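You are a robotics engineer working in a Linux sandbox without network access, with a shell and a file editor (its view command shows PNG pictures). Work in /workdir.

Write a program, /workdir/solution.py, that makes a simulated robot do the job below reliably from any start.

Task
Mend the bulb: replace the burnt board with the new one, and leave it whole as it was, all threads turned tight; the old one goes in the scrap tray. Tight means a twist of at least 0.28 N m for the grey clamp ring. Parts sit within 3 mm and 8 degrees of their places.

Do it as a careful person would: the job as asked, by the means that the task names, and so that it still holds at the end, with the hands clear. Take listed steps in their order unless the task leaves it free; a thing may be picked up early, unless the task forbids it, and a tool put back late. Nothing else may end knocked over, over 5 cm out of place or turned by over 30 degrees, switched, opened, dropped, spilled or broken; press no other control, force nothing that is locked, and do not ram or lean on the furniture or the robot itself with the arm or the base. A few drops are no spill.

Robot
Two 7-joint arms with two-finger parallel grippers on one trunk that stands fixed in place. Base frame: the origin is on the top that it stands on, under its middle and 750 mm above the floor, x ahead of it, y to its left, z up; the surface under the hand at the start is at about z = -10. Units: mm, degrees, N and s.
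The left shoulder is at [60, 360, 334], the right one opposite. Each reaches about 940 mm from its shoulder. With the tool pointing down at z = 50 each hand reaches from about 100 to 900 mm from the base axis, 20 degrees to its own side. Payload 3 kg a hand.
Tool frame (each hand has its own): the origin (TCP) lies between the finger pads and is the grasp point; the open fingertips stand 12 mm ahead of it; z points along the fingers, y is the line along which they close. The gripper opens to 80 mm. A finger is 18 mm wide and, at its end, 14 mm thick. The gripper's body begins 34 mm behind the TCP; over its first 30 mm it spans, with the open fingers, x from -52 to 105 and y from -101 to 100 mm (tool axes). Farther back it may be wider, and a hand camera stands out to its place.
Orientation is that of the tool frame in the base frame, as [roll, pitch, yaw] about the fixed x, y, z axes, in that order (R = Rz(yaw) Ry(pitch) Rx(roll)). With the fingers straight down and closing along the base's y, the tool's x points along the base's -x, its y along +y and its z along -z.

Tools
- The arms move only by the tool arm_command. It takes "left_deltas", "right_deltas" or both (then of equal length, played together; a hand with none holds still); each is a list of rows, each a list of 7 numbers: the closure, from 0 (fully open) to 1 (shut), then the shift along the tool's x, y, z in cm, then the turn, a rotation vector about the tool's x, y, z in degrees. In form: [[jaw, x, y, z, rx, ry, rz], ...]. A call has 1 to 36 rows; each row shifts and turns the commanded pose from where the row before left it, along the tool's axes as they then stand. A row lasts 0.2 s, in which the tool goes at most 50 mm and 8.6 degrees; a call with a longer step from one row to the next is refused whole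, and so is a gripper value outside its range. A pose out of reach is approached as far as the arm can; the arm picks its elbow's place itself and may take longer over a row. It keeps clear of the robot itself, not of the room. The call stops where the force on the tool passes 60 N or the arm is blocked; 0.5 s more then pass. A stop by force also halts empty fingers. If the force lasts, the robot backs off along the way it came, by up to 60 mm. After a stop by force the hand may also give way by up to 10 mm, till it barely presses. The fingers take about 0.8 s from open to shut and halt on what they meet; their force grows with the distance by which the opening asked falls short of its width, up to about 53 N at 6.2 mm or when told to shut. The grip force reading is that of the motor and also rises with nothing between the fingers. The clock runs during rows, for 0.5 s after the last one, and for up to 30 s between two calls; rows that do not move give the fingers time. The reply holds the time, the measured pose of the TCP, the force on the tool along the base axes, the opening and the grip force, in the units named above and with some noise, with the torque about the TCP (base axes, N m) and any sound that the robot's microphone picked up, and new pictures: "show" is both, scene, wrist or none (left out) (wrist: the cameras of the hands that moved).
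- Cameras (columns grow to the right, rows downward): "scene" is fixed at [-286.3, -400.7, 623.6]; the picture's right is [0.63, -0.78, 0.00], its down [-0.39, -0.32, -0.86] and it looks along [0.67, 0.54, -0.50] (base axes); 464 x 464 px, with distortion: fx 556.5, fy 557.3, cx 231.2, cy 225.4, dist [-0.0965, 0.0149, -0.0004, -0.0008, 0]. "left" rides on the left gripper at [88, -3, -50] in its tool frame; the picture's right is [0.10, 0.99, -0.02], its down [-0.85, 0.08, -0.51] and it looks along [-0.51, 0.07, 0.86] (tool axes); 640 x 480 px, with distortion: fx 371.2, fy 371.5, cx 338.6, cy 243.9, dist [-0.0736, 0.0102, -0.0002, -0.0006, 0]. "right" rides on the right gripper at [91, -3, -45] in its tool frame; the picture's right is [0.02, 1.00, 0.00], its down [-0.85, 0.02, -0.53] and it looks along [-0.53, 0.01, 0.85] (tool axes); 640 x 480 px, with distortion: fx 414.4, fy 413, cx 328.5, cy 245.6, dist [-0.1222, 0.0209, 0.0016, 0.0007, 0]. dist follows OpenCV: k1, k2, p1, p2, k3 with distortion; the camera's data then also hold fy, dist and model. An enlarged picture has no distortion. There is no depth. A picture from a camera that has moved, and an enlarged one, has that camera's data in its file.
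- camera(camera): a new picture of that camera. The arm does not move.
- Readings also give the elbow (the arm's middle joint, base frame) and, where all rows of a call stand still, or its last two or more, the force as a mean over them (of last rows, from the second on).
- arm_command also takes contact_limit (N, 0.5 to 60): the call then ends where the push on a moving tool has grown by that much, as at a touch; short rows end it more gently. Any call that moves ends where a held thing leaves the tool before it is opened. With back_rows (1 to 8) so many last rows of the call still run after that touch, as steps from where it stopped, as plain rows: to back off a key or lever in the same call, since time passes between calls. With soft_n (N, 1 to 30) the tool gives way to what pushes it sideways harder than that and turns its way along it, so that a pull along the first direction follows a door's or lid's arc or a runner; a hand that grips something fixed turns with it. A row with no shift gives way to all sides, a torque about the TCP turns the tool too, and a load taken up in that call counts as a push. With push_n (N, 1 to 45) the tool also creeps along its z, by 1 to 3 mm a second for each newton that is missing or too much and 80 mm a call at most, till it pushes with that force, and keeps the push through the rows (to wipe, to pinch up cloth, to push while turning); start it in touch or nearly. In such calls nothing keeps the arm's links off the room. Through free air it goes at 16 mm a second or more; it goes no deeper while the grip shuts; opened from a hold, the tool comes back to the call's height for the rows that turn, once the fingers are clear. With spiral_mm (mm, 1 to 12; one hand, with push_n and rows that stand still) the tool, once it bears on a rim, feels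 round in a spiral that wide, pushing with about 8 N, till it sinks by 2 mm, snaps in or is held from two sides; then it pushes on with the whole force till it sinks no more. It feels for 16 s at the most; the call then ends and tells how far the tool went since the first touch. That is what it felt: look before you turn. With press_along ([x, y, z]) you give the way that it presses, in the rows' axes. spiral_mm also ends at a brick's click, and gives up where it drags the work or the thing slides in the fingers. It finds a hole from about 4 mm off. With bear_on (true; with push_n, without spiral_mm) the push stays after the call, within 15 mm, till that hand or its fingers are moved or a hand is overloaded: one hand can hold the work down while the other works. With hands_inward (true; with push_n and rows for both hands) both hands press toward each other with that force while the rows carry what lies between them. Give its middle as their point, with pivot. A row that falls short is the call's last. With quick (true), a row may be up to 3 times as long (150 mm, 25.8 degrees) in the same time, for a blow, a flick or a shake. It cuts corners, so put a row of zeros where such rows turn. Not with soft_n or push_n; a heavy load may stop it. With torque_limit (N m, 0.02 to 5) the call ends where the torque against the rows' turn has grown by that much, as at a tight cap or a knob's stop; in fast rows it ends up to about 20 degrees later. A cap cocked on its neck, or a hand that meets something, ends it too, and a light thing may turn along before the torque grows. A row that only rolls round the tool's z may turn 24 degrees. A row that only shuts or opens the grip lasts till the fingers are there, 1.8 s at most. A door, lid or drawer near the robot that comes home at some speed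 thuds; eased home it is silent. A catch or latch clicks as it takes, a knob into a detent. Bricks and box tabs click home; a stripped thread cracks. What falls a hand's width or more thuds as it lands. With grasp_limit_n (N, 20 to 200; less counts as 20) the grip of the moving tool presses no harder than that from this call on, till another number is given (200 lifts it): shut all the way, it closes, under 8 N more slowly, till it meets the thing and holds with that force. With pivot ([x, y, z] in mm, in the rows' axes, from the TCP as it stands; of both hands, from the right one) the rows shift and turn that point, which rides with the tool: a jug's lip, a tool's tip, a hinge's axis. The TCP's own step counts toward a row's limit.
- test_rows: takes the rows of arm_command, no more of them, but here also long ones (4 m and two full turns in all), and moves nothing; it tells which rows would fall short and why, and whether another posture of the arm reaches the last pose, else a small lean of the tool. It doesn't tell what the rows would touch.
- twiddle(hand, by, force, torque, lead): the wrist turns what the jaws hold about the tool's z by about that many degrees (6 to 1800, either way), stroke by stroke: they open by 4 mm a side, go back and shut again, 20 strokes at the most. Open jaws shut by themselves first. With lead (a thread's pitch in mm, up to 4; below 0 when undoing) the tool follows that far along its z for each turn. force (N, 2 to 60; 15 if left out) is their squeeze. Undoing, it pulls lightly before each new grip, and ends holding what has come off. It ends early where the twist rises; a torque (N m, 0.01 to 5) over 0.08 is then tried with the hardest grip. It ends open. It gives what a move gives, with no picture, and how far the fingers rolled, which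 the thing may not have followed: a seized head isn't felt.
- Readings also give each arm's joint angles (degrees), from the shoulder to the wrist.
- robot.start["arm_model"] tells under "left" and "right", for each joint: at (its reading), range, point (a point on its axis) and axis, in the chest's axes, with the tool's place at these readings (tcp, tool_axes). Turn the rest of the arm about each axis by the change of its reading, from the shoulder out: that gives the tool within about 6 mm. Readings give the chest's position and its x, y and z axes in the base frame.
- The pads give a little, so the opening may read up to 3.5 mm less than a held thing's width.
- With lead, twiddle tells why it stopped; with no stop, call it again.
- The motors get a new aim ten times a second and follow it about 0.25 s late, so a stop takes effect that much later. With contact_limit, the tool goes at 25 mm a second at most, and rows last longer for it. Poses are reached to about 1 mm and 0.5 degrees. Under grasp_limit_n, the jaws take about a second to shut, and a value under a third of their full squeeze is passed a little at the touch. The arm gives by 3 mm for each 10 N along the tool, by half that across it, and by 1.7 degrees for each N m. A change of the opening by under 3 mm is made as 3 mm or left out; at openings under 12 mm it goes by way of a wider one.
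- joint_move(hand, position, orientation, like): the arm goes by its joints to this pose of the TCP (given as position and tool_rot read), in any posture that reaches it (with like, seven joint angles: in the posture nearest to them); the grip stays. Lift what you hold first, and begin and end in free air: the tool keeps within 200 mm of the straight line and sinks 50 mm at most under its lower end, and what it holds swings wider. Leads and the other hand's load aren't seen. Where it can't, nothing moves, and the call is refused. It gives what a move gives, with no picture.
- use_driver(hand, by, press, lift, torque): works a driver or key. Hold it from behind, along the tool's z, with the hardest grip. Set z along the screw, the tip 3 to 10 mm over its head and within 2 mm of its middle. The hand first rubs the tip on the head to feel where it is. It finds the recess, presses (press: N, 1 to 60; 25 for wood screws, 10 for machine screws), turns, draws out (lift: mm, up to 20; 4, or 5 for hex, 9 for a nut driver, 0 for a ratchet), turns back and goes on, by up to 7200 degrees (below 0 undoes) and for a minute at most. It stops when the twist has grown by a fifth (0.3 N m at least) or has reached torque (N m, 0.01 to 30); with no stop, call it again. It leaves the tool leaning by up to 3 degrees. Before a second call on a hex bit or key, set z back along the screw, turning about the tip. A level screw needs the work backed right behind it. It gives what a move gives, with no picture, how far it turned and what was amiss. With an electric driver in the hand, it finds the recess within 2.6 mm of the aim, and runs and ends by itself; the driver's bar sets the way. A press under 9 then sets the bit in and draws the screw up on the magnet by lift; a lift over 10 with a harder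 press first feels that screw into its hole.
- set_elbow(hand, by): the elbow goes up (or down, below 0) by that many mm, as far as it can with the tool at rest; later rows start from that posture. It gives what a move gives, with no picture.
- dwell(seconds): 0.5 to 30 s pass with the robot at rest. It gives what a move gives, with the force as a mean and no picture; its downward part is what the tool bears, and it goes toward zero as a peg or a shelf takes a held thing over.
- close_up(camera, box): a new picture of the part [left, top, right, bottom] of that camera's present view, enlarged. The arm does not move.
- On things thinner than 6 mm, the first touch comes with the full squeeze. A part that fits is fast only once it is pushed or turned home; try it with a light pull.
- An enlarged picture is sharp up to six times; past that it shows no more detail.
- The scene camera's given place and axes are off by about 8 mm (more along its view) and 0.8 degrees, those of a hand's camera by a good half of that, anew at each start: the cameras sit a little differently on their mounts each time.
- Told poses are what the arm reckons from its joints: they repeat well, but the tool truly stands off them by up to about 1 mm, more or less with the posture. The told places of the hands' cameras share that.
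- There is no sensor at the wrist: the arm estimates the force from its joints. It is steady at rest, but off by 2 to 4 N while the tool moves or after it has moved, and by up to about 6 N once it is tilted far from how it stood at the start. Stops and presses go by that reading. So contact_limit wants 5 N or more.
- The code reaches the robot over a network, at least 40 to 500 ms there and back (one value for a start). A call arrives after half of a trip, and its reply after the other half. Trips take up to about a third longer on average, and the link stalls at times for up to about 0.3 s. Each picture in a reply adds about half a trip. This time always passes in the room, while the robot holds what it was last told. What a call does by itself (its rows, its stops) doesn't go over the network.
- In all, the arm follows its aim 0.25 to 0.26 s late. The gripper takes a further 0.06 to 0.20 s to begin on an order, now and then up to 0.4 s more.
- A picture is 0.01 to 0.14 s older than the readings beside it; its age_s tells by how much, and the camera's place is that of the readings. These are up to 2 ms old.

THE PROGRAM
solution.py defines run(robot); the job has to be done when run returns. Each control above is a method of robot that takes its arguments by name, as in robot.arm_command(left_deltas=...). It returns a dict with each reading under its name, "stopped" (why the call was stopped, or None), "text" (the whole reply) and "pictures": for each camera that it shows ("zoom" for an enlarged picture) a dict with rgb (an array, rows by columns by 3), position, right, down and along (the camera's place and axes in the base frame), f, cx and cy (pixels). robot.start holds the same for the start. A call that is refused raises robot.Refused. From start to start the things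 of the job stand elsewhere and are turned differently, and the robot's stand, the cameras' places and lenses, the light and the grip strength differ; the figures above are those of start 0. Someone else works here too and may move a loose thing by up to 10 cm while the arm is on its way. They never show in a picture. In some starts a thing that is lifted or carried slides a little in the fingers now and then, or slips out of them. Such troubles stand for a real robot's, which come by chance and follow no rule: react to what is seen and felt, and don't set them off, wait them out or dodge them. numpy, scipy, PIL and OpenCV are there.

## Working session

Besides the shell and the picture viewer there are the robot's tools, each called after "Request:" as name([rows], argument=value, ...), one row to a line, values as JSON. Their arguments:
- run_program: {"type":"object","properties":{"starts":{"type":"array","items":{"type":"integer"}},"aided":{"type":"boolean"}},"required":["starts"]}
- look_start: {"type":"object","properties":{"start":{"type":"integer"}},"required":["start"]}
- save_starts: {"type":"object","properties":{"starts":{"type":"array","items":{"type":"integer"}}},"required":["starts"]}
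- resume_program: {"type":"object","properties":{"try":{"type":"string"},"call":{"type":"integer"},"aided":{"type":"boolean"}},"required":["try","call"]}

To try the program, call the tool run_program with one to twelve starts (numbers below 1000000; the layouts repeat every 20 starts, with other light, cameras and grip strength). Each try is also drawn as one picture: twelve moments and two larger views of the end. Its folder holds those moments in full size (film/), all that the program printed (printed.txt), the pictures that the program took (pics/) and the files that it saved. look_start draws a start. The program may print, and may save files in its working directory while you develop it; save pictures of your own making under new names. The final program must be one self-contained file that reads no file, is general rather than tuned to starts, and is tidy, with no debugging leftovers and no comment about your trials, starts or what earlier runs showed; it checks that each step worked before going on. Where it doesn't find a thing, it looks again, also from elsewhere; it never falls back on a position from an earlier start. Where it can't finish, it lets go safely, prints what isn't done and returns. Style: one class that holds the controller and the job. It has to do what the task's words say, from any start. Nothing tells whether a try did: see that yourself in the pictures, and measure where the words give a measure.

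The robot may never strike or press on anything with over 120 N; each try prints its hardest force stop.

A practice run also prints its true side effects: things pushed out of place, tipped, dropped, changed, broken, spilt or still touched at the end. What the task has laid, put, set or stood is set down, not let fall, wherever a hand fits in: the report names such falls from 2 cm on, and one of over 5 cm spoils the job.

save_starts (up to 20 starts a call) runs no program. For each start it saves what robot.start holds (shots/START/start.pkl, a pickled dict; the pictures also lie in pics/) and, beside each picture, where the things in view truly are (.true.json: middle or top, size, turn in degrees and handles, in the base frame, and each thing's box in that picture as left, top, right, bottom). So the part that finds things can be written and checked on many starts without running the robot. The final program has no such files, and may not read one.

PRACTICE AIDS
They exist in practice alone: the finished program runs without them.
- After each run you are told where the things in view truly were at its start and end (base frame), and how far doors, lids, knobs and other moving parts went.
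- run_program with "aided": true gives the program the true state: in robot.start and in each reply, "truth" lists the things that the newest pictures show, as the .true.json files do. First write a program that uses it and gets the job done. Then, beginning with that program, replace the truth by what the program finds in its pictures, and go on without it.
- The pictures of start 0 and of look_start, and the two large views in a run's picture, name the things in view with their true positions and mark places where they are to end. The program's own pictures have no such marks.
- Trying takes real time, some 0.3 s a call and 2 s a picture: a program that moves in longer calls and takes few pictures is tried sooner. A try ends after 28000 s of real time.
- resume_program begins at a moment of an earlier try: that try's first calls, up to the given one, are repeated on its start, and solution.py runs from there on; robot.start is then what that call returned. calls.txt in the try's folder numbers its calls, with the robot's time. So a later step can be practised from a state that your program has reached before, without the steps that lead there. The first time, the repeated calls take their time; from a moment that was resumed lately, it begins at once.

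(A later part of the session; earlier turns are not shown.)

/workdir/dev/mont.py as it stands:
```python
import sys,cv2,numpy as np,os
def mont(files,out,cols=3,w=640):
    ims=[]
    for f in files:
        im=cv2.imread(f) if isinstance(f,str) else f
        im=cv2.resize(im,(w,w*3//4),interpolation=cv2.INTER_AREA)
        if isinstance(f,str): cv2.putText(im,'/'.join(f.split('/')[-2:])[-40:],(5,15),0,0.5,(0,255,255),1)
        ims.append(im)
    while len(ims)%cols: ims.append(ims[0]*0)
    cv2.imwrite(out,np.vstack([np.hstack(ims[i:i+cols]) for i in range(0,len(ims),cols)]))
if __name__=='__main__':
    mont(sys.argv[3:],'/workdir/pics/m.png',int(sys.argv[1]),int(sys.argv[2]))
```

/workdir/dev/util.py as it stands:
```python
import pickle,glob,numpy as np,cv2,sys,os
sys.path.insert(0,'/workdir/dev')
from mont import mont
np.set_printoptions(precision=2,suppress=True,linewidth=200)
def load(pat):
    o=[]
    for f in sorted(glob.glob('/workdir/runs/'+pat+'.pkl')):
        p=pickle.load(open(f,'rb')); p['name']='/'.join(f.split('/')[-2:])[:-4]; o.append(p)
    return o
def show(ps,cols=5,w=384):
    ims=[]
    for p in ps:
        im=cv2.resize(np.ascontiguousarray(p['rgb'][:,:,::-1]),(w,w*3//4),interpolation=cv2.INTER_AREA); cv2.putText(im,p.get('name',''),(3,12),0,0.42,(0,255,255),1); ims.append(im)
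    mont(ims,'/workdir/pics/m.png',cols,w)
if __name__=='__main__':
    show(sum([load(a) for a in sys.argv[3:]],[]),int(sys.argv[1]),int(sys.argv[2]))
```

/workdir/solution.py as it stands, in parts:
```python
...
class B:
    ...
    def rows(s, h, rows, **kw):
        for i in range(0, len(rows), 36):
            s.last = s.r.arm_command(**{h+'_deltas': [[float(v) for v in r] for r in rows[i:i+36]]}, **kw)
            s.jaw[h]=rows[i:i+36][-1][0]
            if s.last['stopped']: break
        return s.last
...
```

View /workdir/pics/m.png

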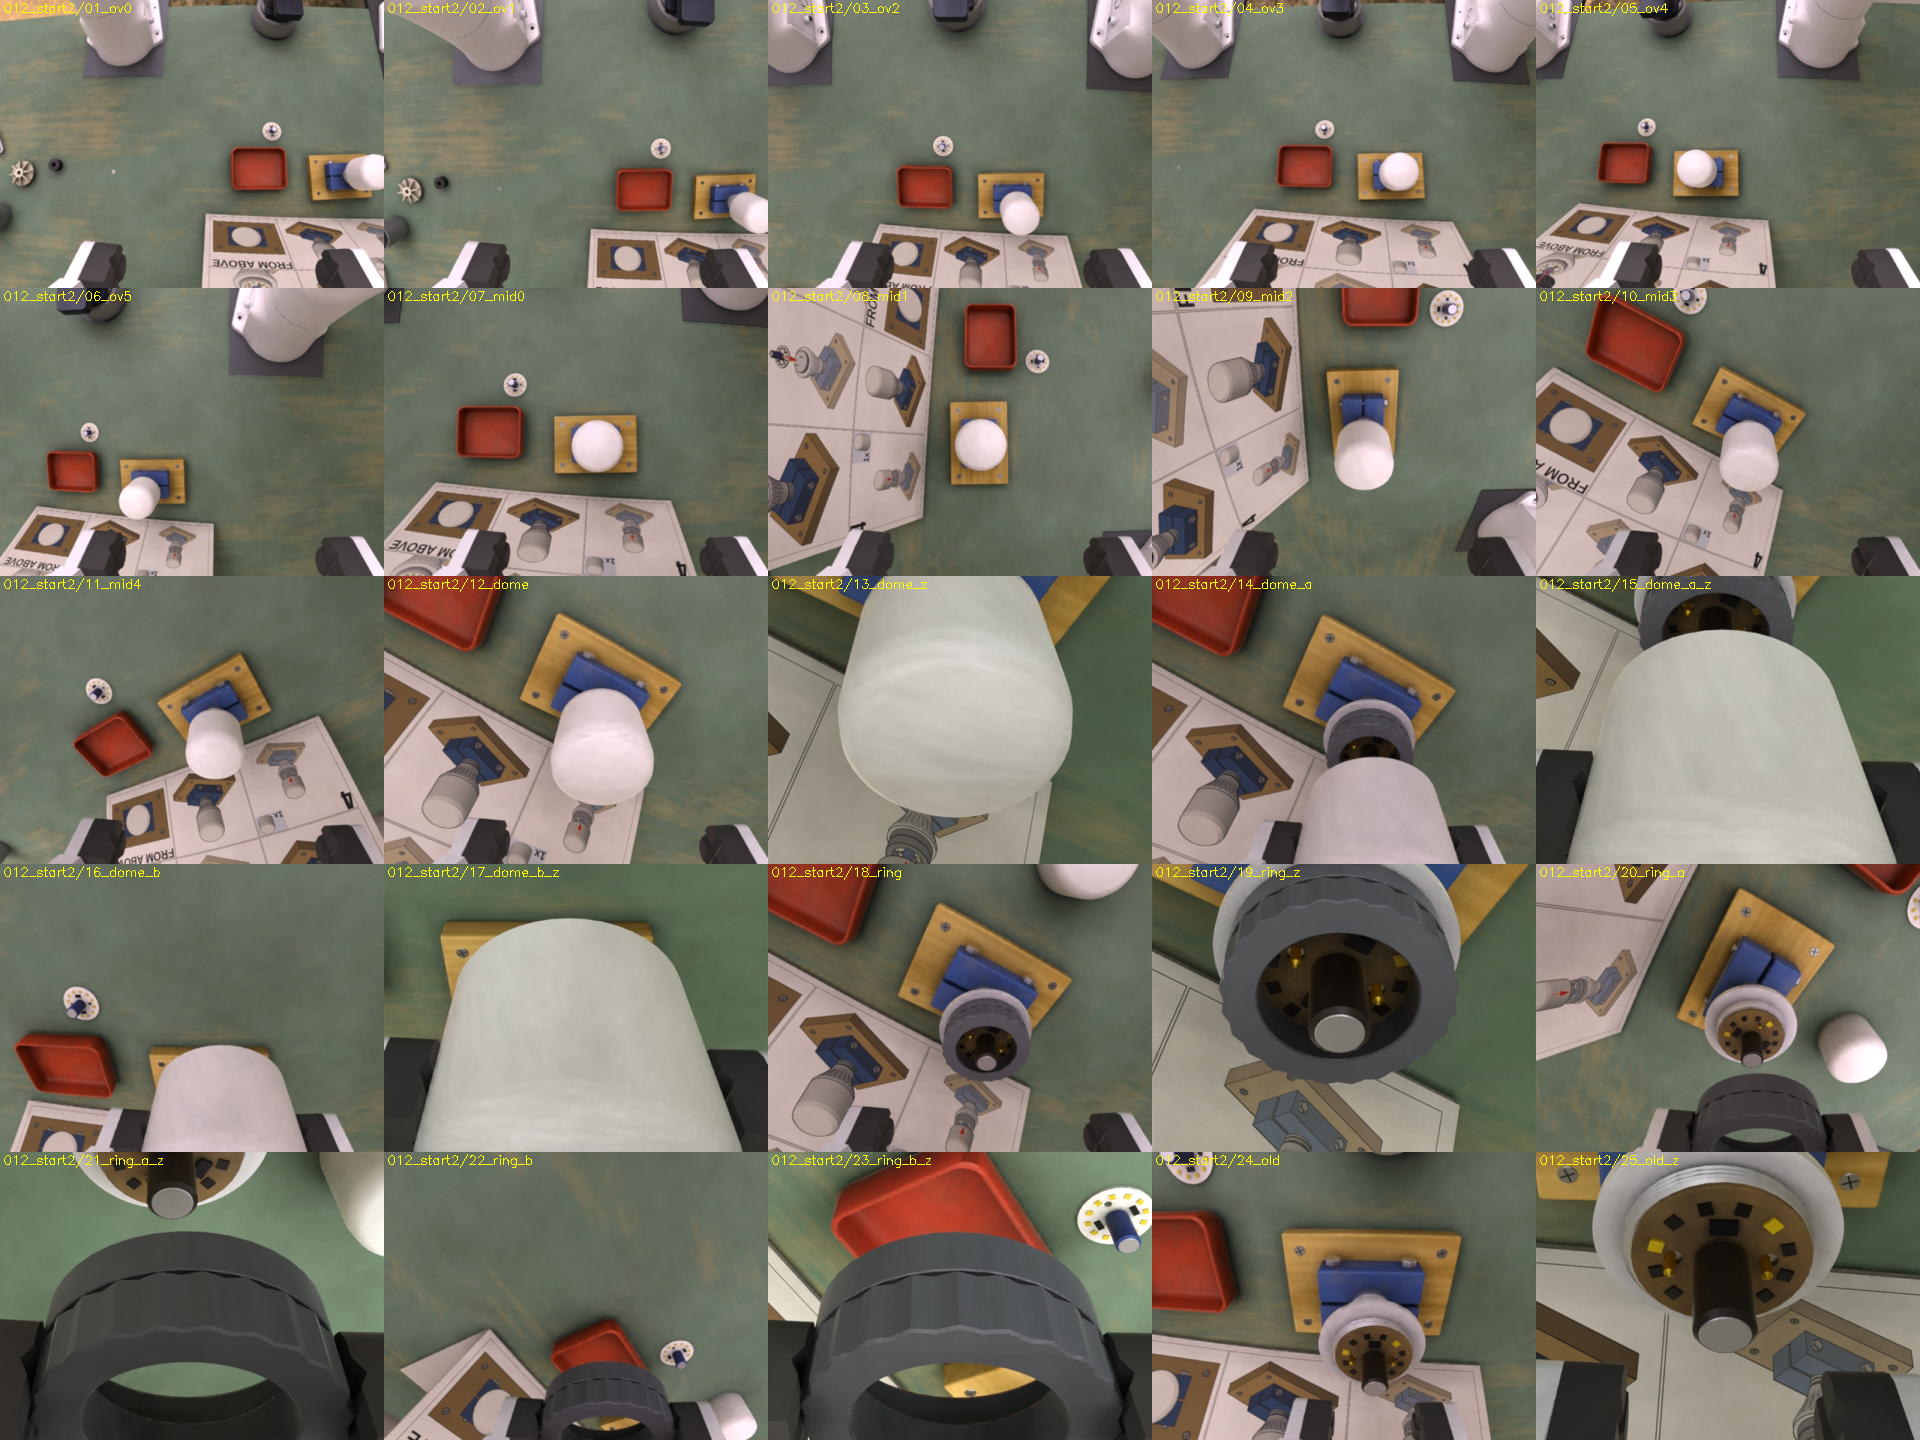

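View /workdir/start0/pics/000_scene.png

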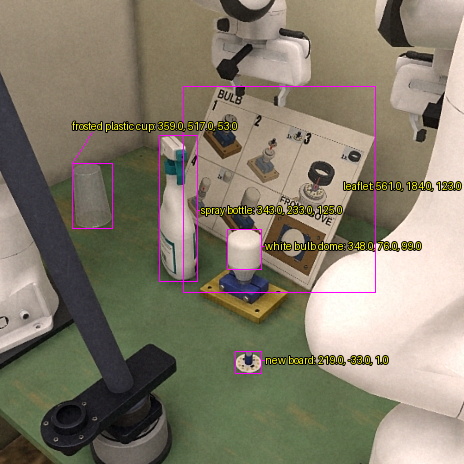

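```bash
cd /workdir/dev; python3 util.py 6 320 '012_start2/2[6-9]*' '012_start2/[3-7]*'; python3 - <<'E'
import pickle,json,glob,numpy as np
for s in range(20):
    T={}
    for f in glob.glob(f'/workdir/shots/{s}/pics/*.true.json'):
        d=json.load(open(f)); d=d['things'] if isinstance(d,dict) and 'things' in d else d
        for t in d:
            if 'centre' in t: T[t['name']]=t
    print(s,' | '.join(f"{k[:12]} {np.round(v['centre'][:2]).astype(int).tolist()}"+(f" {np.round(v['size']).astype(int).tolist()} y{v['yaw']:.0f}" if k in('leaflet',) else '') for k,v in sorted(T.items()) if v['centre'][1]>-480))
E
```

```text
0 frosted plas [359, 517] | leaflet [561, 184] [421, 193, 266] y-98 | new board [219, -33] | spray bottle [343, 233] | white bulb d [348, 76]
1 copper armat [570, -179] | leaflet [465, 175] [426, 196, 269] y-89 | new board [156, 207] | white bulb d [281, 245]
2 copper armat [307, 277] | leaflet [545, 40] [396, 182, 250] y-92 | new board [279, -21] | spray bottle [456, -331] | white bulb d [373, 116]
3 leaflet [615, 197] [421, 193, 266] y-99 | new board [363, -131] | scrap tray [355, -24] | spray bottle [520, 572] | white bulb d [342, 142]
4 copper armat [213, 504] | frosted plas [358, 568] | leaflet [432, 144] [431, 198, 273] y-80 | new board [135, 184] | white bulb d [214, 138]
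5 leaflet [581, 108] [406, 186, 256] y-86 | new board [271, -130] | white bulb d [314, 74]
6 copper armat [266, 287] | frosted plas [504, -303] | leaflet [632, 117] [453, 208, 286] y-95 | new board [263, 64] | scrap tray [313, -57] | spray bottle [491, 534] | white bulb d [374, 157]
7 frosted plas [420, -340] | leaflet [627, -32] [388, 178, 245] y-88 | white bulb d [364, 65]
8 leaflet [577, 221] [439, 201, 278] y-88 | new board [275, 36] | scrap tray [407, 61] | spray bottle [505, 591] | white bulb d [327, 232]
9 copper armat [313, 170] | leaflet [554, 118] [409, 188, 259] y-83 | new board [342, -104] | scrap tray [313, -275] | white bulb d [323, 32]
10 frosted plas [513, -218] | leaflet [518, 391] [390, 179, 246] y-73 | new board [307, 162] | scrap tray [370, -30] | spray bottle [538, 61] | white bulb d [342, 273]
11 leaflet [568, -22] [415, 190, 262] y-85 | new board [358, -70] | white bulb d [292, 78]
12 leaflet [415, 111] [393, 180, 248] y-91 | new board [215, 12] | white bulb d [201, 126]
13 leaflet [446, 241] [390, 179, 246] y-88 | new board [136, 31] | scrap tray [290, -54] | spray bottle [516, -152] | white bulb d [279, 129]
14 leaflet [485, 121] [398, 183, 251] y-89 | new board [257, -37] | white bulb d [234, 158]
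15 copper armat [358, 289] | leaflet [575, 180] [424, 194, 268] y-87 | new board [185, 50] | scrap tray [405, 21] | spray bottle [588, -208] | white bulb d [314, 143]
16 leaflet [395, 194] [390, 179, 246] y-96 | white bulb d [233, 148]
17 copper armat [369, 347] | frosted plas [515, -262] | leaflet [562, 241] [443, 203, 280] y-102 | new board [267, 104] | white bulb d [331, 192]
18 leaflet [430, 79] [433, 199, 274] y-100 | new board [235, -100] | white bulb d [245, 66]
19 copper armat [422, -261] | leaflet [575, 142] [448, 206, 283] y-85 | new board [204, -117] | scrap tray [394, -65] | white bulb d [326, 74]
```

View /workdir/pics/m.png

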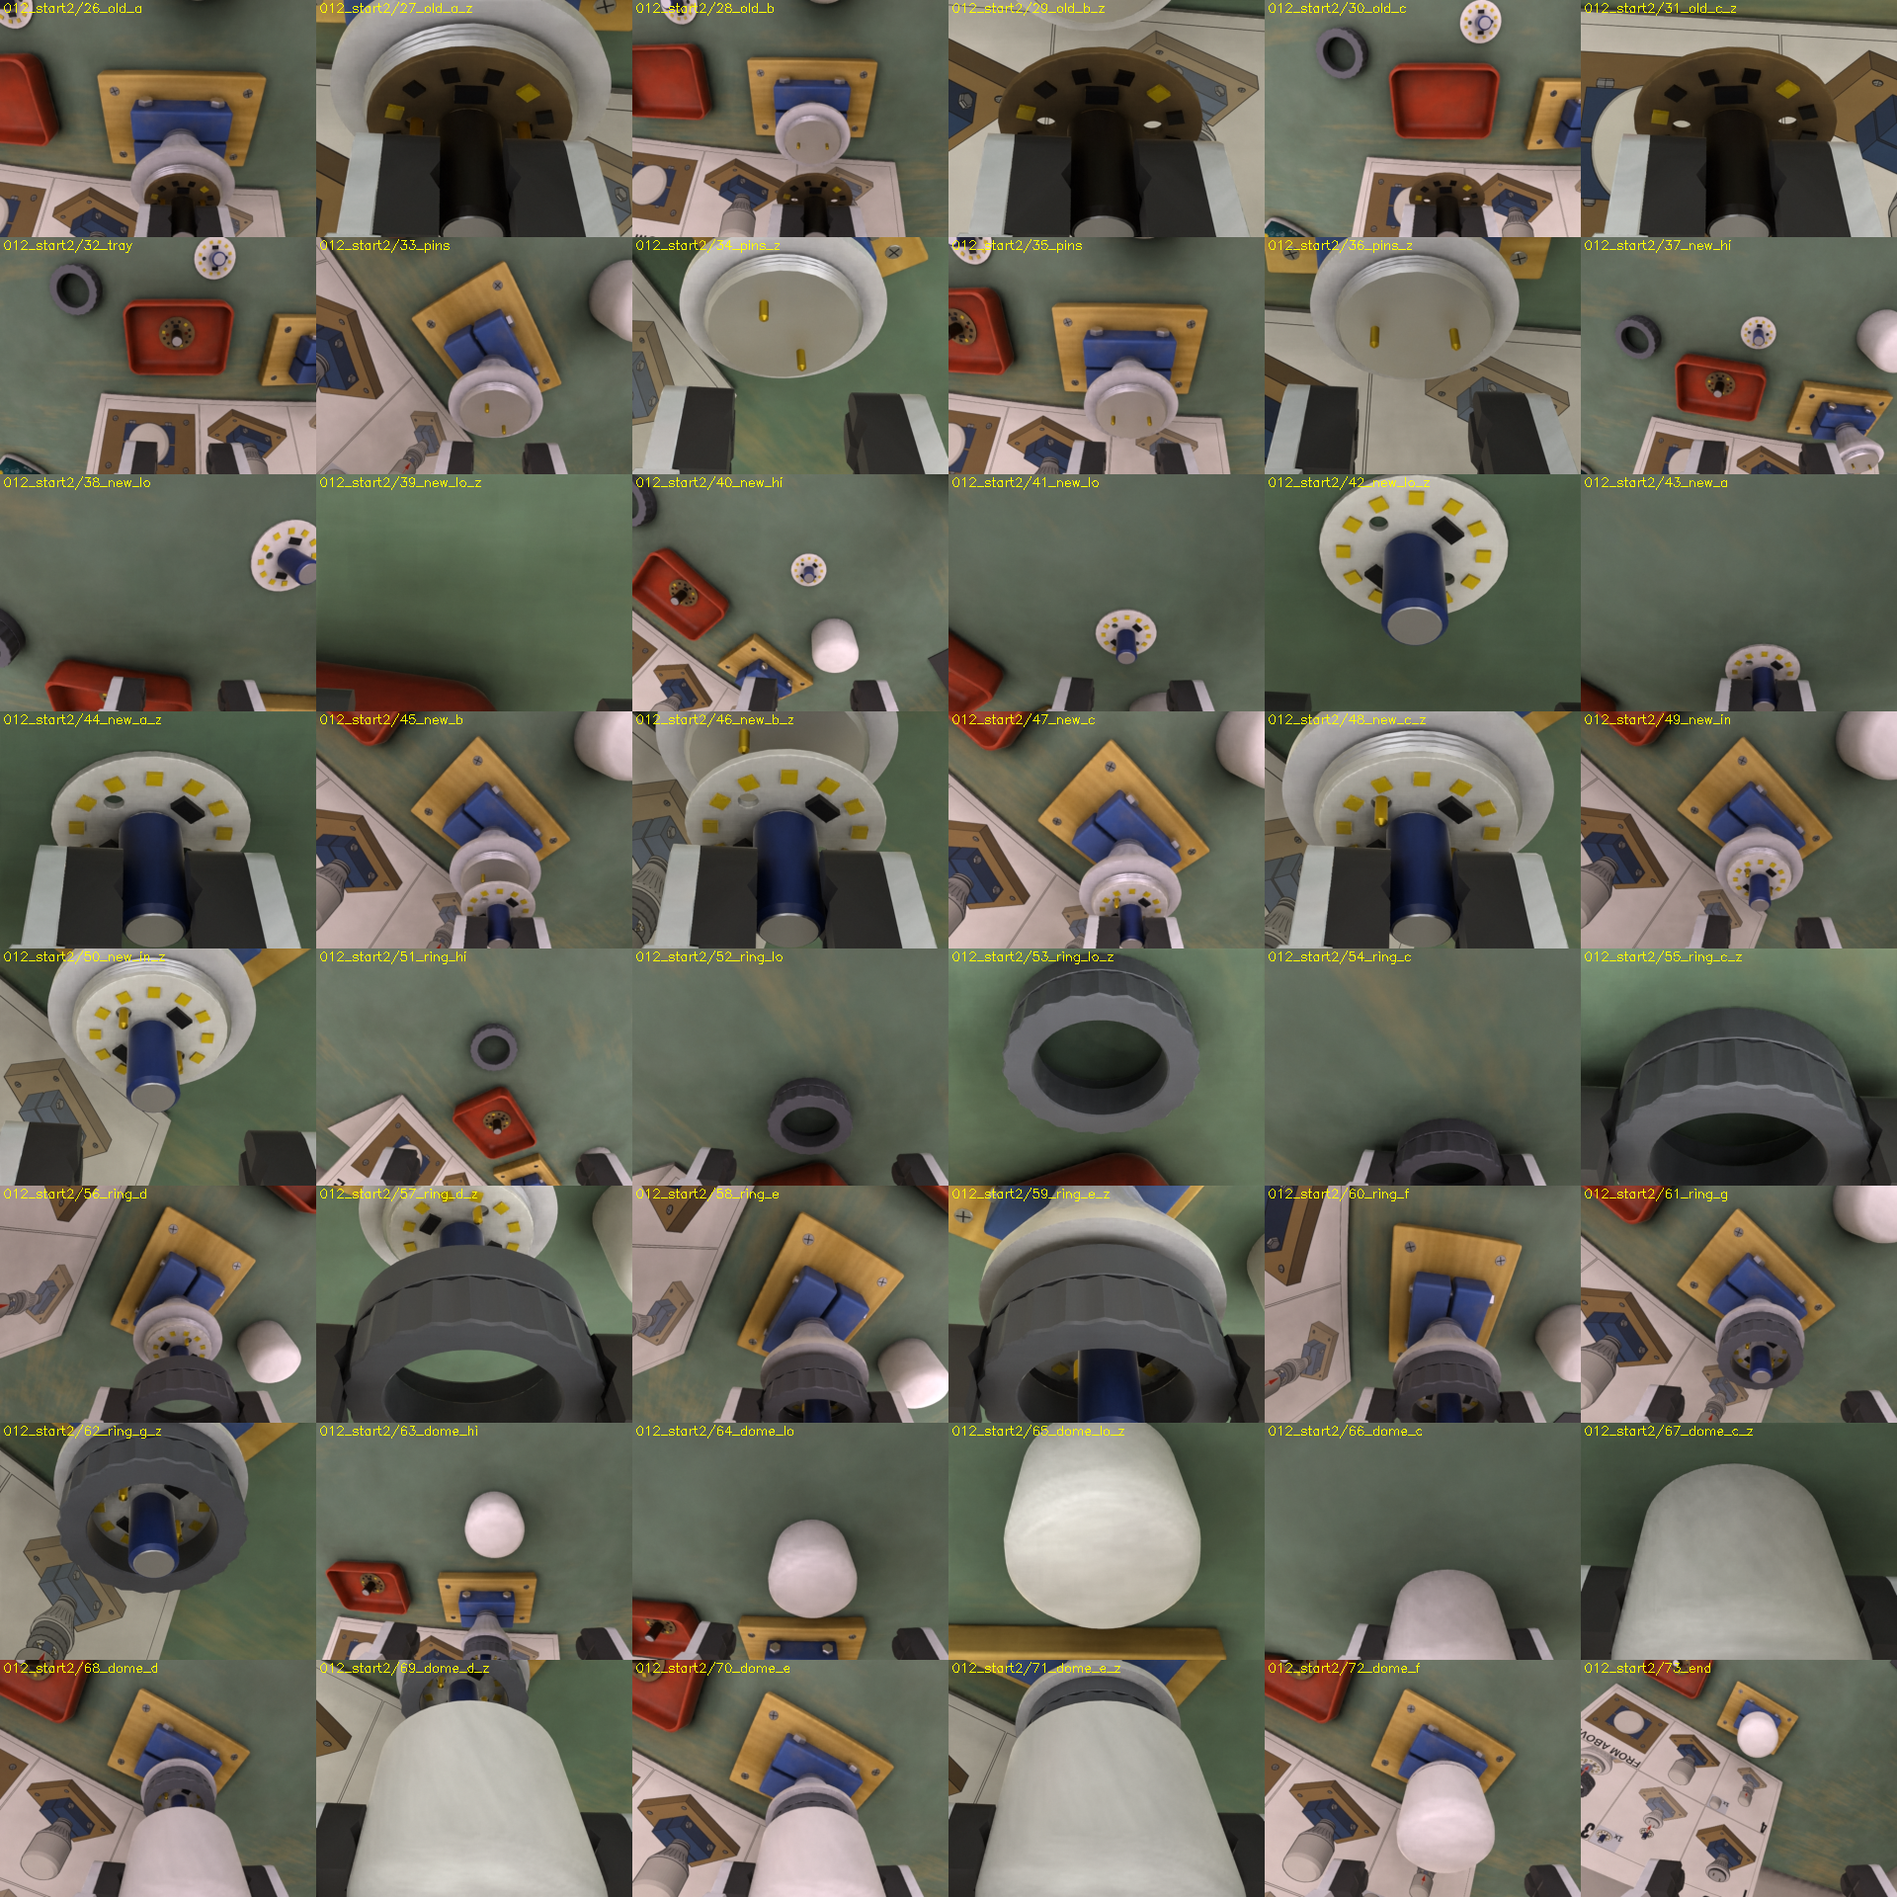

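```bash
cd /workdir/dev; cat > s1.py <<'E'
import numpy as np, pickle
from scipy.spatial.transform import Rotation
SURVEY=[(350,-230,350,0,34),(250,-60,340,-20,10),(340,30,350,0,34),(260,170,340,10,10),(350,270,350,20,34),(420,300,340,110,20),(400,230,340,205,0),(410,30,340,180,5),(410,-170,340,140,0),(330,-140,340,80,0)]
def rot(p):
    return Rotation.from_euler('xyz',[180+p[5],-p[4],180+p[3]],degrees=True).as_matrix()
class S:
    def __init__(s,robot):
        s.robot=robot; s.reply=robot.start; s.aim={h:np.zeros(6) for h in('left','right')}; s.T={}; s.k=0; s.log=open('log.txt','w')
        for s.hand in ('left','right'): s.aim[s.hand]=s.measured()
        s.upd(robot.start); pickle.dump(robot.start['arm_model'],open('arm.pk','wb'))
    def upd(s,r):
        for t in r.get('truth') or []:
            if 'centre' in t: s.T[t['name']]=t
    def measured(s):
        r,p,y=s.reply[s.hand+'_tool_rot']; a=np.array([y-180,-p,r-180]); b=s.aim[s.hand][3:]
        return np.r_[s.reply[s.hand+'_position'],b+(a-b+180)%360-180]
    def drive(s,goal,**kw):
        a=s.aim[s.hand]; goal=np.r_[goal,np.zeros(6-len(goal))]; d=goal-a
        n=int(max(1,np.ceil(np.linalg.norm(d[:3])/45),np.ceil(np.linalg.norm(d[3:])/8))); rows=[]
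        for i in range(n):
            R=rot(a+d*i/n); rows.append([0.,*(R.T@d[:3]/n/10),*Rotation.from_matrix(R.T@rot(a+d*(i+1)/n)).as_rotvec(degrees=True)])
        s.reply=s.robot.arm_command(**{s.hand+'_deltas':np.array(rows+[[0]*7]).tolist()},**kw); s.aim[s.hand]=goal; s.upd(s.reply)
        print(s.hand,goal,np.round(s.measured()-goal,1),s.reply[s.hand+'_joint angles'],s.reply[s.hand+'_elbow'],s.reply['stopped'],'reach' in s.reply['text'],file=s.log,flush=True)
    def job(s):
        s.hand='left'; s.drive([*s.aim['left'][:2],420]); s.drive([300,520,620])
        s.hand='right'; s.drive([*s.aim['right'][:2],350]); s.drive([400,-200,350])
        for i,p in enumerate(SURVEY):
            s.drive(p,show='wrist'); q=s.reply['pictures']['right']
            pickle.dump(dict(q,truth=dict(s.T),pose=s.measured(),q=s.reply['right_joint angles'],width=80),open(f'{i:02d}_sv.pkl','wb'))
        print(s.reply['text'],file=s.log,flush=True)
def run(robot): S(robot).job()
E
cp s1.py ../solution.py
```

```text
(no output)
```

Request:
run_program(starts=[20,21,22,23,24,25,26,27,28,29], aided=true)

```text
start 20: the program ran to its end; ended at 25 s after 14 calls; force stops 0; side effects: none; picture: runs/014_start20/film.png
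truly, at the start (base frame, mm): new board middle [219.0, -33.0, 1.0], turned -15.0 degrees; white bulb dome middle [348.0, 76.0, 99.0], turned -89.0 degrees; leaflet middle [561.0, 184.0, 123.0], turned -98.0 degrees
truly, at the end (base frame, mm): new board middle [219.0, -33.0, 1.0], turned -15.0 degrees; white bulb dome middle [348.0, 76.0, 99.0], turned -89.0 degrees

start 21: the program ran to its end; ended at 25 s after 14 calls; force stops 0; side effects: none; picture: runs/014_start21/film.png
truly, at the start (base frame, mm): new board middle [156.0, 207.0, 7.0], turned 146.0 degrees; white bulb dome middle [281.0, 245.0, 101.0], turned -86.0 degrees; scrap tray top [285.0, -19.0, 1.0], turned 67.0 degrees; leaflet middle [465.0, 175.0, 131.0], turned -89.0 degrees; copper armature middle [570.0, -179.0, 53.0], turned 89.0 degrees; scrap tray middle [285.0, -19.0, 9.0], turned 67.0 degrees
truly, at the end (base frame, mm): new board middle [156.0, 207.0, 7.0], turned 146.0 degrees; white bulb dome middle [281.0, 245.0, 101.0], turned -86.0 degrees; leaflet middle [465.0, 175.0, 131.0], turned -89.0 degrees

start 22: the program ran to its end; ended at 30 s after 14 calls; force stops 0; side effects: none; picture: runs/014_start22/film.png
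truly, at the start (base frame, mm): new board middle [279.0, -21.0, 9.0], turned 95.0 degrees; white bulb dome middle [373.0, 116.0, 104.0], turned -88.0 degrees; scrap tray top [359.0, -54.0, 3.0], turned 91.0 degrees; leaflet middle [545.0, 40.0, 124.0], turned -92.0 degrees
truly, at the end (base frame, mm): new board middle [279.0, -21.0, 9.0], turned 95.0 degrees; white bulb dome middle [373.0, 116.0, 104.0], turned -88.0 degrees; scrap tray top [359.0, -54.0, 3.0], turned 91.0 degrees

start 23: the program ran to its end; ended at 25 s after 14 calls; force stops 0; side effects: none; picture: runs/014_start23/film.png
truly, at the start (base frame, mm): new board middle [363.0, -131.0, 8.0], turned 66.0 degrees; white bulb dome middle [342.0, 142.0, 97.0], turned -96.0 degrees; scrap tray top [355.0, -24.0, 2.0], turned -93.0 degrees; leaflet middle [615.0, 197.0, 131.0], turned -99.0 degrees; scrap tray middle [355.0, -24.0, 10.0], turned -93.0 degrees; spray bottle middle [520.0, 572.0, 133.0], turned -67.0 degrees
truly, at the end (base frame, mm): new board middle [363.0, -131.0, 8.0], turned 66.0 degrees; white bulb dome middle [342.0, 142.0, 97.0], turned -96.0 degrees; scrap tray top [355.0, -24.0, 2.0], turned -93.0 degrees

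start 24: the program ran to its end; ended at 23 s after 14 calls; force stops 0; side effects: none; picture: runs/014_start24/film.png
truly, at the start (base frame, mm): new board middle [135.0, 184.0, 10.0], turned 162.0 degrees; white bulb dome middle [214.0, 138.0, 106.0], turned -93.0 degrees; scrap tray top [158.0, -46.0, 3.0], turned -131.0 degrees; leaflet middle [432.0, 144.0, 135.0], turned -80.0 degrees; frosted plastic cup middle [358.0, 568.0, 62.0], turned 117.0 degrees; copper armature middle [213.0, 504.0, 53.0], turned -25.0 degrees
truly, at the end (base frame, mm): new board middle [135.0, 184.0, 10.0], turned 162.0 degrees; white bulb dome middle [214.0, 138.0, 106.0], turned -93.0 degrees; scrap tray top [158.0, -46.0, 3.0], turned -131.0 degrees; leaflet middle [432.0, 144.0, 135.0], turned -80.0 degrees; copper armature middle [213.0, 504.0, 53.0], turned -25.0 degrees

start 25: the program ran to its end; ended at 27 s after 14 calls; force stops 0; side effects: none; picture: runs/014_start25/film.png
truly, at the start (base frame, mm): new board middle [271.0, -130.0, 7.0], turned -104.0 degrees; white bulb dome middle [314.0, 74.0, 99.0], turned -86.0 degrees; scrap tray top [387.0, -35.0, 1.0], turned 45.0 degrees; leaflet middle [581.0, 108.0, 125.0], turned -86.0 degrees; scrap tray middle [387.0, -35.0, 9.0], turned 45.0 degrees
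truly, at the end (base frame, mm):

start 26: the program ran to its end; ended at 22 s after 14 calls; force stops 0; side effects: none; picture: runs/014_start26/film.png
truly, at the start (base frame, mm): new board middle [263.0, 64.0, 7.0], turned -37.0 degrees; white bulb dome middle [374.0, 157.0, 108.0], turned -96.0 degrees; scrap tray top [313.0, -57.0, 0.0], turned -99.0 degrees; leaflet middle [632.0, 117.0, 139.0], turned -95.0 degrees; spray bottle middle [491.0, 534.0, 130.0], turned 102.0 degrees; frosted plastic cup middle [504.0, -303.0, 58.0], turned 137.0 degrees; scrap tray middle [313.0, -57.0, 8.0], turned -99.0 degrees; copper armature middle [266.0, 287.0, 48.0], turned 71.0 degrees
truly, at the end (base frame, mm): white bulb dome middle [374.0, 157.0, 108.0], turned -96.0 degrees; copper armature middle [266.0, 287.0, 48.0], turned 71.0 degrees

start 27: the program ran to its end; ended at 26 s after 14 calls; force stops 0; side effects: none; picture: runs/014_start27/film.png
truly, at the start (base frame, mm): new board middle [194.0, 64.0, 3.0], turned -90.0 degrees; white bulb dome middle [364.0, 65.0, 104.0], turned -91.0 degrees; scrap tray top [294.0, -99.0, -4.0], turned -43.0 degrees; leaflet middle [627.0, -32.0, 115.0], turned -88.0 degrees
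truly, at the end (base frame, mm): white bulb dome middle [364.0, 65.0, 104.0], turned -91.0 degrees; scrap tray top [294.0, -99.0, -4.0], turned -43.0 degrees

start 28: the program ran to its end; ended at 25 s after 14 calls; force stops 0; side effects: none; picture: runs/014_start28/film.png
truly, at the start (base frame, mm): new board middle [275.0, 36.0, 7.0], turned 122.0 degrees; white bulb dome middle [327.0, 232.0, 108.0], turned -87.0 degrees; scrap tray top [407.0, 61.0, 0.0], turned -86.0 degrees; spray bottle middle [505.0, 591.0, 131.0], turned -71.0 degrees; leaflet middle [577.0, 221.0, 135.0], turned -88.0 degrees
truly, at the end (base frame, mm): new board middle [275.0, 36.0, 7.0], turned 122.0 degrees; white bulb dome middle [327.0, 232.0, 108.0], turned -87.0 degrees; scrap tray top [407.0, 61.0, 0.0], turned -86.0 degrees

start 29: the program ran to its end; ended at 31 s after 14 calls; force stops 0; side effects: none; picture: runs/014_start29/film.png
truly, at the start (base frame, mm): new board middle [342.0, -104.0, 3.0], turned 141.0 degrees; white bulb dome middle [323.0, 32.0, 101.0], turned -95.0 degrees; scrap tray top [313.0, -275.0, -4.0], turned -88.0 degrees; spray bottle middle [571.0, -379.0, 127.0], turned -40.0 degrees; leaflet middle [554.0, 118.0, 121.0], turned -83.0 degrees; scrap tray middle [313.0, -275.0, 3.0], turned -88.0 degrees; cooling fan middle [287.0, -623.0, 3.0], turned -106.0 degrees
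truly, at the end (base frame, mm): new board middle [342.0, -104.0, 3.0], turned 141.0 degrees; white bulb dome middle [323.0, 32.0, 101.0], turned -95.0 degrees; scrap tray top [313.0, -275.0, -4.0], turned -88.0 degrees
```

Request:
run_program(starts=[30,31,32,33,34,35,36,37,38,39,0], aided=true)

```text
start 30: the program ran to its end; ended at 23 s after 14 calls; force stops 0; side effects: none; picture: runs/015_start30/film.png
truly, at the start (base frame, mm): new board middle [307.0, 162.0, 11.0], turned -83.0 degrees; white bulb dome middle [342.0, 273.0, 112.0], turned -84.0 degrees; spray bottle middle [539.0, 60.0, 134.0], turned 14.0 degrees; leaflet middle [519.0, 391.0, 123.0], turned -74.0 degrees; copper armature middle [280.0, 644.0, 52.0], turned 172.0 degrees; scrap tray middle [370.0, -30.0, 12.0], turned -70.0 degrees
truly, at the end (base frame, mm): new board middle [307.0, 162.0, 11.0], turned -83.0 degrees; white bulb dome middle [342.0, 273.0, 112.0], turned -84.0 degrees; leaflet middle [519.0, 391.0, 123.0], turned -74.0 degrees

start 31: the program ran to its end; ended at 24 s after 14 calls; force stops 0; side effects: none; picture: runs/015_start31/film.png
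truly, at the start (base frame, mm): new board middle [358.0, -70.0, 3.0], turned 74.0 degrees; white bulb dome middle [292.0, 78.0, 96.0], turned -87.0 degrees; scrap tray top [182.0, -15.0, -3.0], turned -130.0 degrees; frosted plastic cup middle [549.0, -348.0, 56.0], turned 170.0 degrees; leaflet middle [568.0, -22.0, 124.0], turned -85.0 degrees; spray bottle middle [351.0, -362.0, 128.0], turned -100.0 degrees
truly, at the end (base frame, mm): new board middle [358.0, -70.0, 3.0], turned 74.0 degrees; white bulb dome middle [292.0, 78.0, 96.0], turned -87.0 degrees; scrap tray top [182.0, -15.0, -3.0], turned -130.0 degrees

start 32: the program ran to its end; ended at 22 s after 14 calls; force stops 0; side effects: none; picture: runs/015_start32/film.png
truly, at the start (base frame, mm): new board middle [215.0, 12.0, 7.0], turned 19.0 degrees; white bulb dome middle [201.0, 126.0, 96.0], turned -85.0 degrees; scrap tray top [168.0, -100.0, 1.0], turned 43.0 degrees; leaflet middle [415.0, 111.0, 121.0], turned -91.0 degrees
truly, at the end (base frame, mm): new board middle [215.0, 12.0, 7.0], turned 19.0 degrees; white bulb dome middle [201.0, 126.0, 96.0], turned -85.0 degrees; scrap tray top [168.0, -100.0, 1.0], turned 43.0 degrees; leaflet middle [415.0, 111.0, 121.0], turned -91.0 degrees

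start 33: the program ran to its end; ended at 25 s after 14 calls; force stops 0; side effects: none; picture: runs/015_start33/film.png
truly, at the start (base frame, mm): new board middle [136.0, 31.0, 8.0], turned 91.0 degrees; white bulb dome middle [279.0, 129.0, 100.0], turned -88.0 degrees; scrap tray top [290.0, -54.0, 2.0], turned 162.0 degrees; spray bottle middle [516.0, -152.0, 133.0], turned -140.0 degrees; leaflet middle [446.0, 241.0, 121.0], turned -88.0 degrees; scrap tray middle [290.0, -54.0, 11.0], turned 162.0 degrees
truly, at the end (base frame, mm): new board middle [136.0, 31.0, 8.0], turned 91.0 degrees; white bulb dome middle [279.0, 129.0, 100.0], turned -88.0 degrees; scrap tray top [290.0, -54.0, 2.0], turned 162.0 degrees; leaflet middle [446.0, 241.0, 121.0], turned -88.0 degrees

start 34: the program ran to its end; ended at 24 s after 14 calls; force stops 0; side effects: none; picture: runs/015_start34/film.png
truly, at the start (base frame, mm): new board middle [257.0, -37.0, 2.0], turned 28.0 degrees; white bulb dome middle [234.0, 158.0, 93.0], turned -92.0 degrees; scrap tray top [121.0, -10.0, -4.0], turned -166.0 degrees; leaflet middle [485.0, 121.0, 118.0], turned -89.0 degrees
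truly, at the end (base frame, mm): new board middle [257.0, -37.0, 2.0], turned 28.0 degrees; white bulb dome middle [234.0, 158.0, 93.0], turned -92.0 degrees; scrap tray top [121.0, -10.0, -4.0], turned -166.0 degrees; leaflet middle [485.0, 121.0, 118.0], turned -89.0 degrees

start 35: the program ran to its end; ended at 23 s after 14 calls; force stops 0; side effects: none; picture: runs/015_start35/film.png
truly, at the start (base frame, mm): new board middle [185.0, 50.0, 2.0], turned -121.0 degrees; white bulb dome middle [314.0, 143.0, 102.0], turned -86.0 degrees; scrap tray top [405.0, 21.0, -6.0], turned -96.0 degrees; spray bottle middle [588.0, -208.0, 125.0], turned 151.0 degrees; frosted plastic cup middle [407.0, 533.0, 54.0], turned -28.0 degrees; leaflet middle [575.0, 181.0, 124.0], turned -87.0 degrees; scrap tray middle [405.0, 21.0, 2.0], turned -96.0 degrees
truly, at the end (base frame, mm): new board middle [185.0, 50.0, 2.0], turned -121.0 degrees; white bulb dome middle [314.0, 143.0, 102.0], turned -86.0 degrees

start 36: the program ran to its end; ended at 23 s after 14 calls; force stops 0; side effects: none; picture: runs/015_start36/film.png
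truly, at the start (base frame, mm): new board middle [350.0, -62.0, 6.0], turned 2.0 degrees; white bulb dome middle [233.0, 148.0, 102.0], turned -90.0 degrees; scrap tray top [182.0, -143.0, -1.0], turned 17.0 degrees; leaflet middle [395.0, 194.0, 118.0], turned -96.0 degrees
truly, at the end (base frame, mm): new board middle [350.0, -62.0, 6.0], turned 2.0 degrees; white bulb dome middle [233.0, 148.0, 102.0], turned -90.0 degrees; scrap tray top [182.0, -143.0, -1.0], turned 17.0 degrees; leaflet middle [395.0, 194.0, 118.0], turned -96.0 degrees

start 37: the program ran to its end; ended at 23 s after 14 calls; force stops 0; side effects: none; picture: runs/015_start37/film.png
truly, at the start (base frame, mm): new board middle [267.0, 104.0, 9.0], turned 14.0 degrees; white bulb dome middle [331.0, 192.0, 99.0], turned -95.0 degrees; scrap tray top [330.0, -80.0, 4.0], turned -106.0 degrees; spray bottle middle [418.0, 648.0, 134.0], turned 136.0 degrees; leaflet middle [562.0, 241.0, 139.0], turned -102.0 degrees; copper armature middle [369.0, 347.0, 50.0], turned -100.0 degrees
truly, at the end (base frame, mm): new board middle [267.0, 104.0, 9.0], turned 14.0 degrees; white bulb dome middle [331.0, 192.0, 99.0], turned -95.0 degrees; scrap tray top [330.0, -80.0, 4.0], turned -106.0 degrees; copper armature middle [369.0, 347.0, 50.0], turned -100.0 degrees

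start 38: the program ran to its end; ended at 22 s after 14 calls; force stops 0; side effects: none; picture: runs/015_start38/film.png
truly, at the start (base frame, mm): new board middle [235.0, -100.0, 3.0], turned -179.0 degrees; white bulb dome middle [245.0, 66.0, 95.0], turned -90.0 degrees; scrap tray top [259.0, -235.0, -4.0], turned -90.0 degrees; leaflet middle [430.0, 79.0, 129.0], turned -100.0 degrees; copper armature middle [577.0, 408.0, 50.0], turned -29.0 degrees; scrap tray middle [259.0, -235.0, 4.0], turned -90.0 degrees
truly, at the end (base frame, mm): new board middle [235.0, -100.0, 3.0], turned -179.0 degrees; white bulb dome middle [245.0, 66.0, 95.0], turned -90.0 degrees; scrap tray top [259.0, -235.0, -4.0], turned -90.0 degrees; leaflet middle [430.0, 79.0, 129.0], turned -100.0 degrees

start 39: the program ran to its end; ended at 23 s after 14 calls; force stops 0; side effects: none; picture: runs/015_start39/film.png
truly, at the start (base frame, mm): new board middle [204.0, -117.0, 4.0], turned -104.0 degrees; white bulb dome middle [326.0, 74.0, 100.0], turned -86.0 degrees; scrap tray top [394.0, -65.0, -3.0], turned -75.0 degrees; leaflet middle [575.0, 142.0, 135.0], turned -85.0 degrees; copper armature middle [422.0, -261.0, 46.0], turned 93.0 degrees; scrap tray middle [394.0, -65.0, 5.0], turned -75.0 degrees
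truly, at the end (base frame, mm): new board middle [204.0, -117.0, 4.0], turned -104.0 degrees

start 0: the program ran to its end; ended at 25 s after 14 calls; force stops 0; side effects: none; picture: runs/015_start0/film.png
truly, at the start (base frame, mm): new board middle [219.0, -33.0, 1.0], turned -15.0 degrees; white bulb dome middle [348.0, 76.0, 99.0], turned -89.0 degrees; leaflet middle [561.0, 184.0, 123.0], turned -98.0 degrees
truly, at the end (base frame, mm): new board middle [219.0, -33.0, 1.0], turned -15.0 degrees; white bulb dome middle [348.0, 76.0, 99.0], turned -89.0 degrees
```

```bash
cd /workdir/dev; cat ../runs/014_start24/log.txt | cut -c1-220; python3 -c "
import pickle; print(pickle.load(open('../runs/014_start24/arm.pk','rb'))['right'])"; python3 util.py 5 384 '014_start24/*sv' '015_start0/*sv' '015_start36/*sv'
```

```text
left [373.1 416.8 420.    0.    0.    0. ] [ 0.1 -0.3  0.1  0.1  0.1  0. ] [-12.9, -44.4, 2.0, 145.1, 1.4, 79.4, -11.7] [-98.1, 321.0, 617.0] None False
left [300. 520. 620.   0.   0.   0.] [-0.5 -0.3 -0.4  0.   0.   0.1] [-15.7, -40.8, -9.2, 111.7, -6.3, 108.7, -24.7] [-82.8, 333.1, 626.1] None False
right [554.9  66.8 350.    0.    0.    0. ] [-0.2 -0.3 -0.2  0.1  0.   0. ] [36.5, 18.1, 5.0, 91.8, -1.6, 70.2, 41.7] [197.1, -250.1, 609.0] None False
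right [ 400. -200.  350.    0.    0.    0.] [-0.1  0.4 -0.4  0.1 -0.1 -0.1] [27.5, -31.5, -2.1, 146.9, -1.2, 64.5, 26.2] [-23.0, -406.9, 646.9] None False
right [ 350. -230.  350.    0.   34.    0.] [-0.2 -0.1  0.6  0.   0.   0.1] [29.3, -20.4, -10.7, 135.4, 7.4, 96.8, 19.1] [37.9, -390.0, 658.0] None False
right [250. -60. 340. -20.  10.   0.] [ 0.   0.4 -0.5 -0.1 -0.1 -0.1] [35.2, -34.6, 16.1, 148.8, 19.6, 69.5, 60.7] [-46.9, -407.1, 639.2] None False
right [340.  30. 350.   0.  34.   0.] [ 0.9 -0.3 -0.6 -0.2  0.1  0.1] [35.2, 2.1, 9.3, 113.0, 22.9, 90.6, 39.8] [128.1, -295.1, 647.0] None False
right [260. 170. 340.  10.  10.   0.] [-0.4  0.4 -0.1  0.   0.  -0.1] [47.2, 6.4, 20.3, 109.0, 6.7, 70.4, 55.1] [115.0, -258.0, 639.0] None False
right [350. 270. 350.  20.  34.   0.] [-5.9 -7.2 -1.2 -0.7 -1.8 -0.1] [52.9, 59.3, 20.1, 24.9, 7.0, 119.7, 50.0] [225.0, -94.9, 429.0] None True
right [420. 300. 340. 110.  20.   0.] [-76.5 -38.2   8.4 -90.2  12.2  -0.1] [52.9, 59.2, 20.1, 25.2, 6.9, 119.8, 49.5] [225.1, -95.1, 429.9] None True
right [400. 230. 340. 205.   0.   0.] [-124.6   52.6   20.9  -90.3   -1.3  -12. ] [44.4, 32.9, 34.8, 72.6, -8.0, 86.3, -38.1] [190.1, -167.1, 562.9] None False
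right [410.  30. 340. 180.   5.   0.] [-213.7  249.5   37.2  -74.9   -1.9  -12.2] [48.8, 27.9, 35.4, 77.4, -5.8, 87.1, -22.2] [160.9, -172.1, 582.1] None True
right [ 410. -170.  340.  140.    0.    0.] [-213.4  449.6   37.1  -34.8    3.1  -12.3] [48.7, 28.0, 35.4, 77.3, -5.7, 87.1, -22.3] [160.9, -172.1, 582.1] None True
right [ 330. -140.  340.   80.    0.    0.] [-133.4  419.6   37.1   25.2    3.1  -12.3] [48.7, 28.0, 35.4, 77.3, -5.7, 87.1, -22.3] [160.9, -172.1, 582.1] None True
clock: 23.3
left_position: [299.9, 519.8, 619.8]
left_tool_rot: [-179.9, -0.1, -180.0]
left_contact_force: [0.4, 0.3, 2.7]
left_moment: [-0.22, 0.01, 0.03]
left_grip_width: 79.9
left_grip_force: 0.0
left_joint angles: [-15.7, -40.7, -9.2, 111.7, -6.3, 108.7, -24.7]
left_elbow: [-83.0, 334.1, 627.0]
right_position: [196.6, 279.6, 377.1]
right_tool_rot: [167.7, -3.1, -74.8]
right_contact_force: [0.3, -0.4, 0.1]
right_moment: [0.03, 0.05, -0.29]
right_grip_width: 79.9
right_grip_force: 0.0
right_joint angles: [48.7, 28.0, 35.4, 77.3, -5.7, 87.1, -22.3]
right_elbow: [160.9, -172.1, 582.1]
right hand out of reach, approached as far as the arm can: row 1 (row 1: the arm would meet the other arm; short by 11.0 mm and 8.0 degrees)
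right joints allow a turn about the tool's z of: [0.0, -140.0]
chest position: [0.0, 0.1, 333.8]
chest axes: [[1.0, 0.0, 0.0], [0.0, 1.0, 0.0], [0.0, 0.0, 1.0]]
{'at': [36.54, 18.76, 4.87, 94.11, -1.71, 67.22, 41.79], 'range': [[-164.0, 164.0], [-99.0, 99.0], [-164.0, 164.0], [6.0, 174.0], [-164.0, 164.0], [-33.0, 179.0], [-209.0, 119.0]], 'point': [[60.0, -360.0, 0.0], [60.0, -360.0, 0.0], [141.6, -299.5, 299.3], [200.0, -247.5, 272.8], [489.3, 8.0, 200.1], [489.3, 8.0, 200.1], [554.9, 66.6, 93.1]], 'axis': [[0.0, 0.0, 1.0], [-0.5954, 0.8034, 0.0], [0.2583, 0.1914, 0.9469], [-0.6579, 0.7526, 0.0273], [0.6871, 0.6147, -0.3874], [-0.6668, 0.7453, -0.0002], [0.0001, -0.0002, -1.0]], 'slides': [False, False, False, False, False, False, False], 'tcp': [554.9, 66.6, -6.9], 'tool_axes': [[-1.0, -0.0004, -0.0001], [-0.0004, 1.0, -0.0002], [0.0001, -0.0002, -1.0]]}
```

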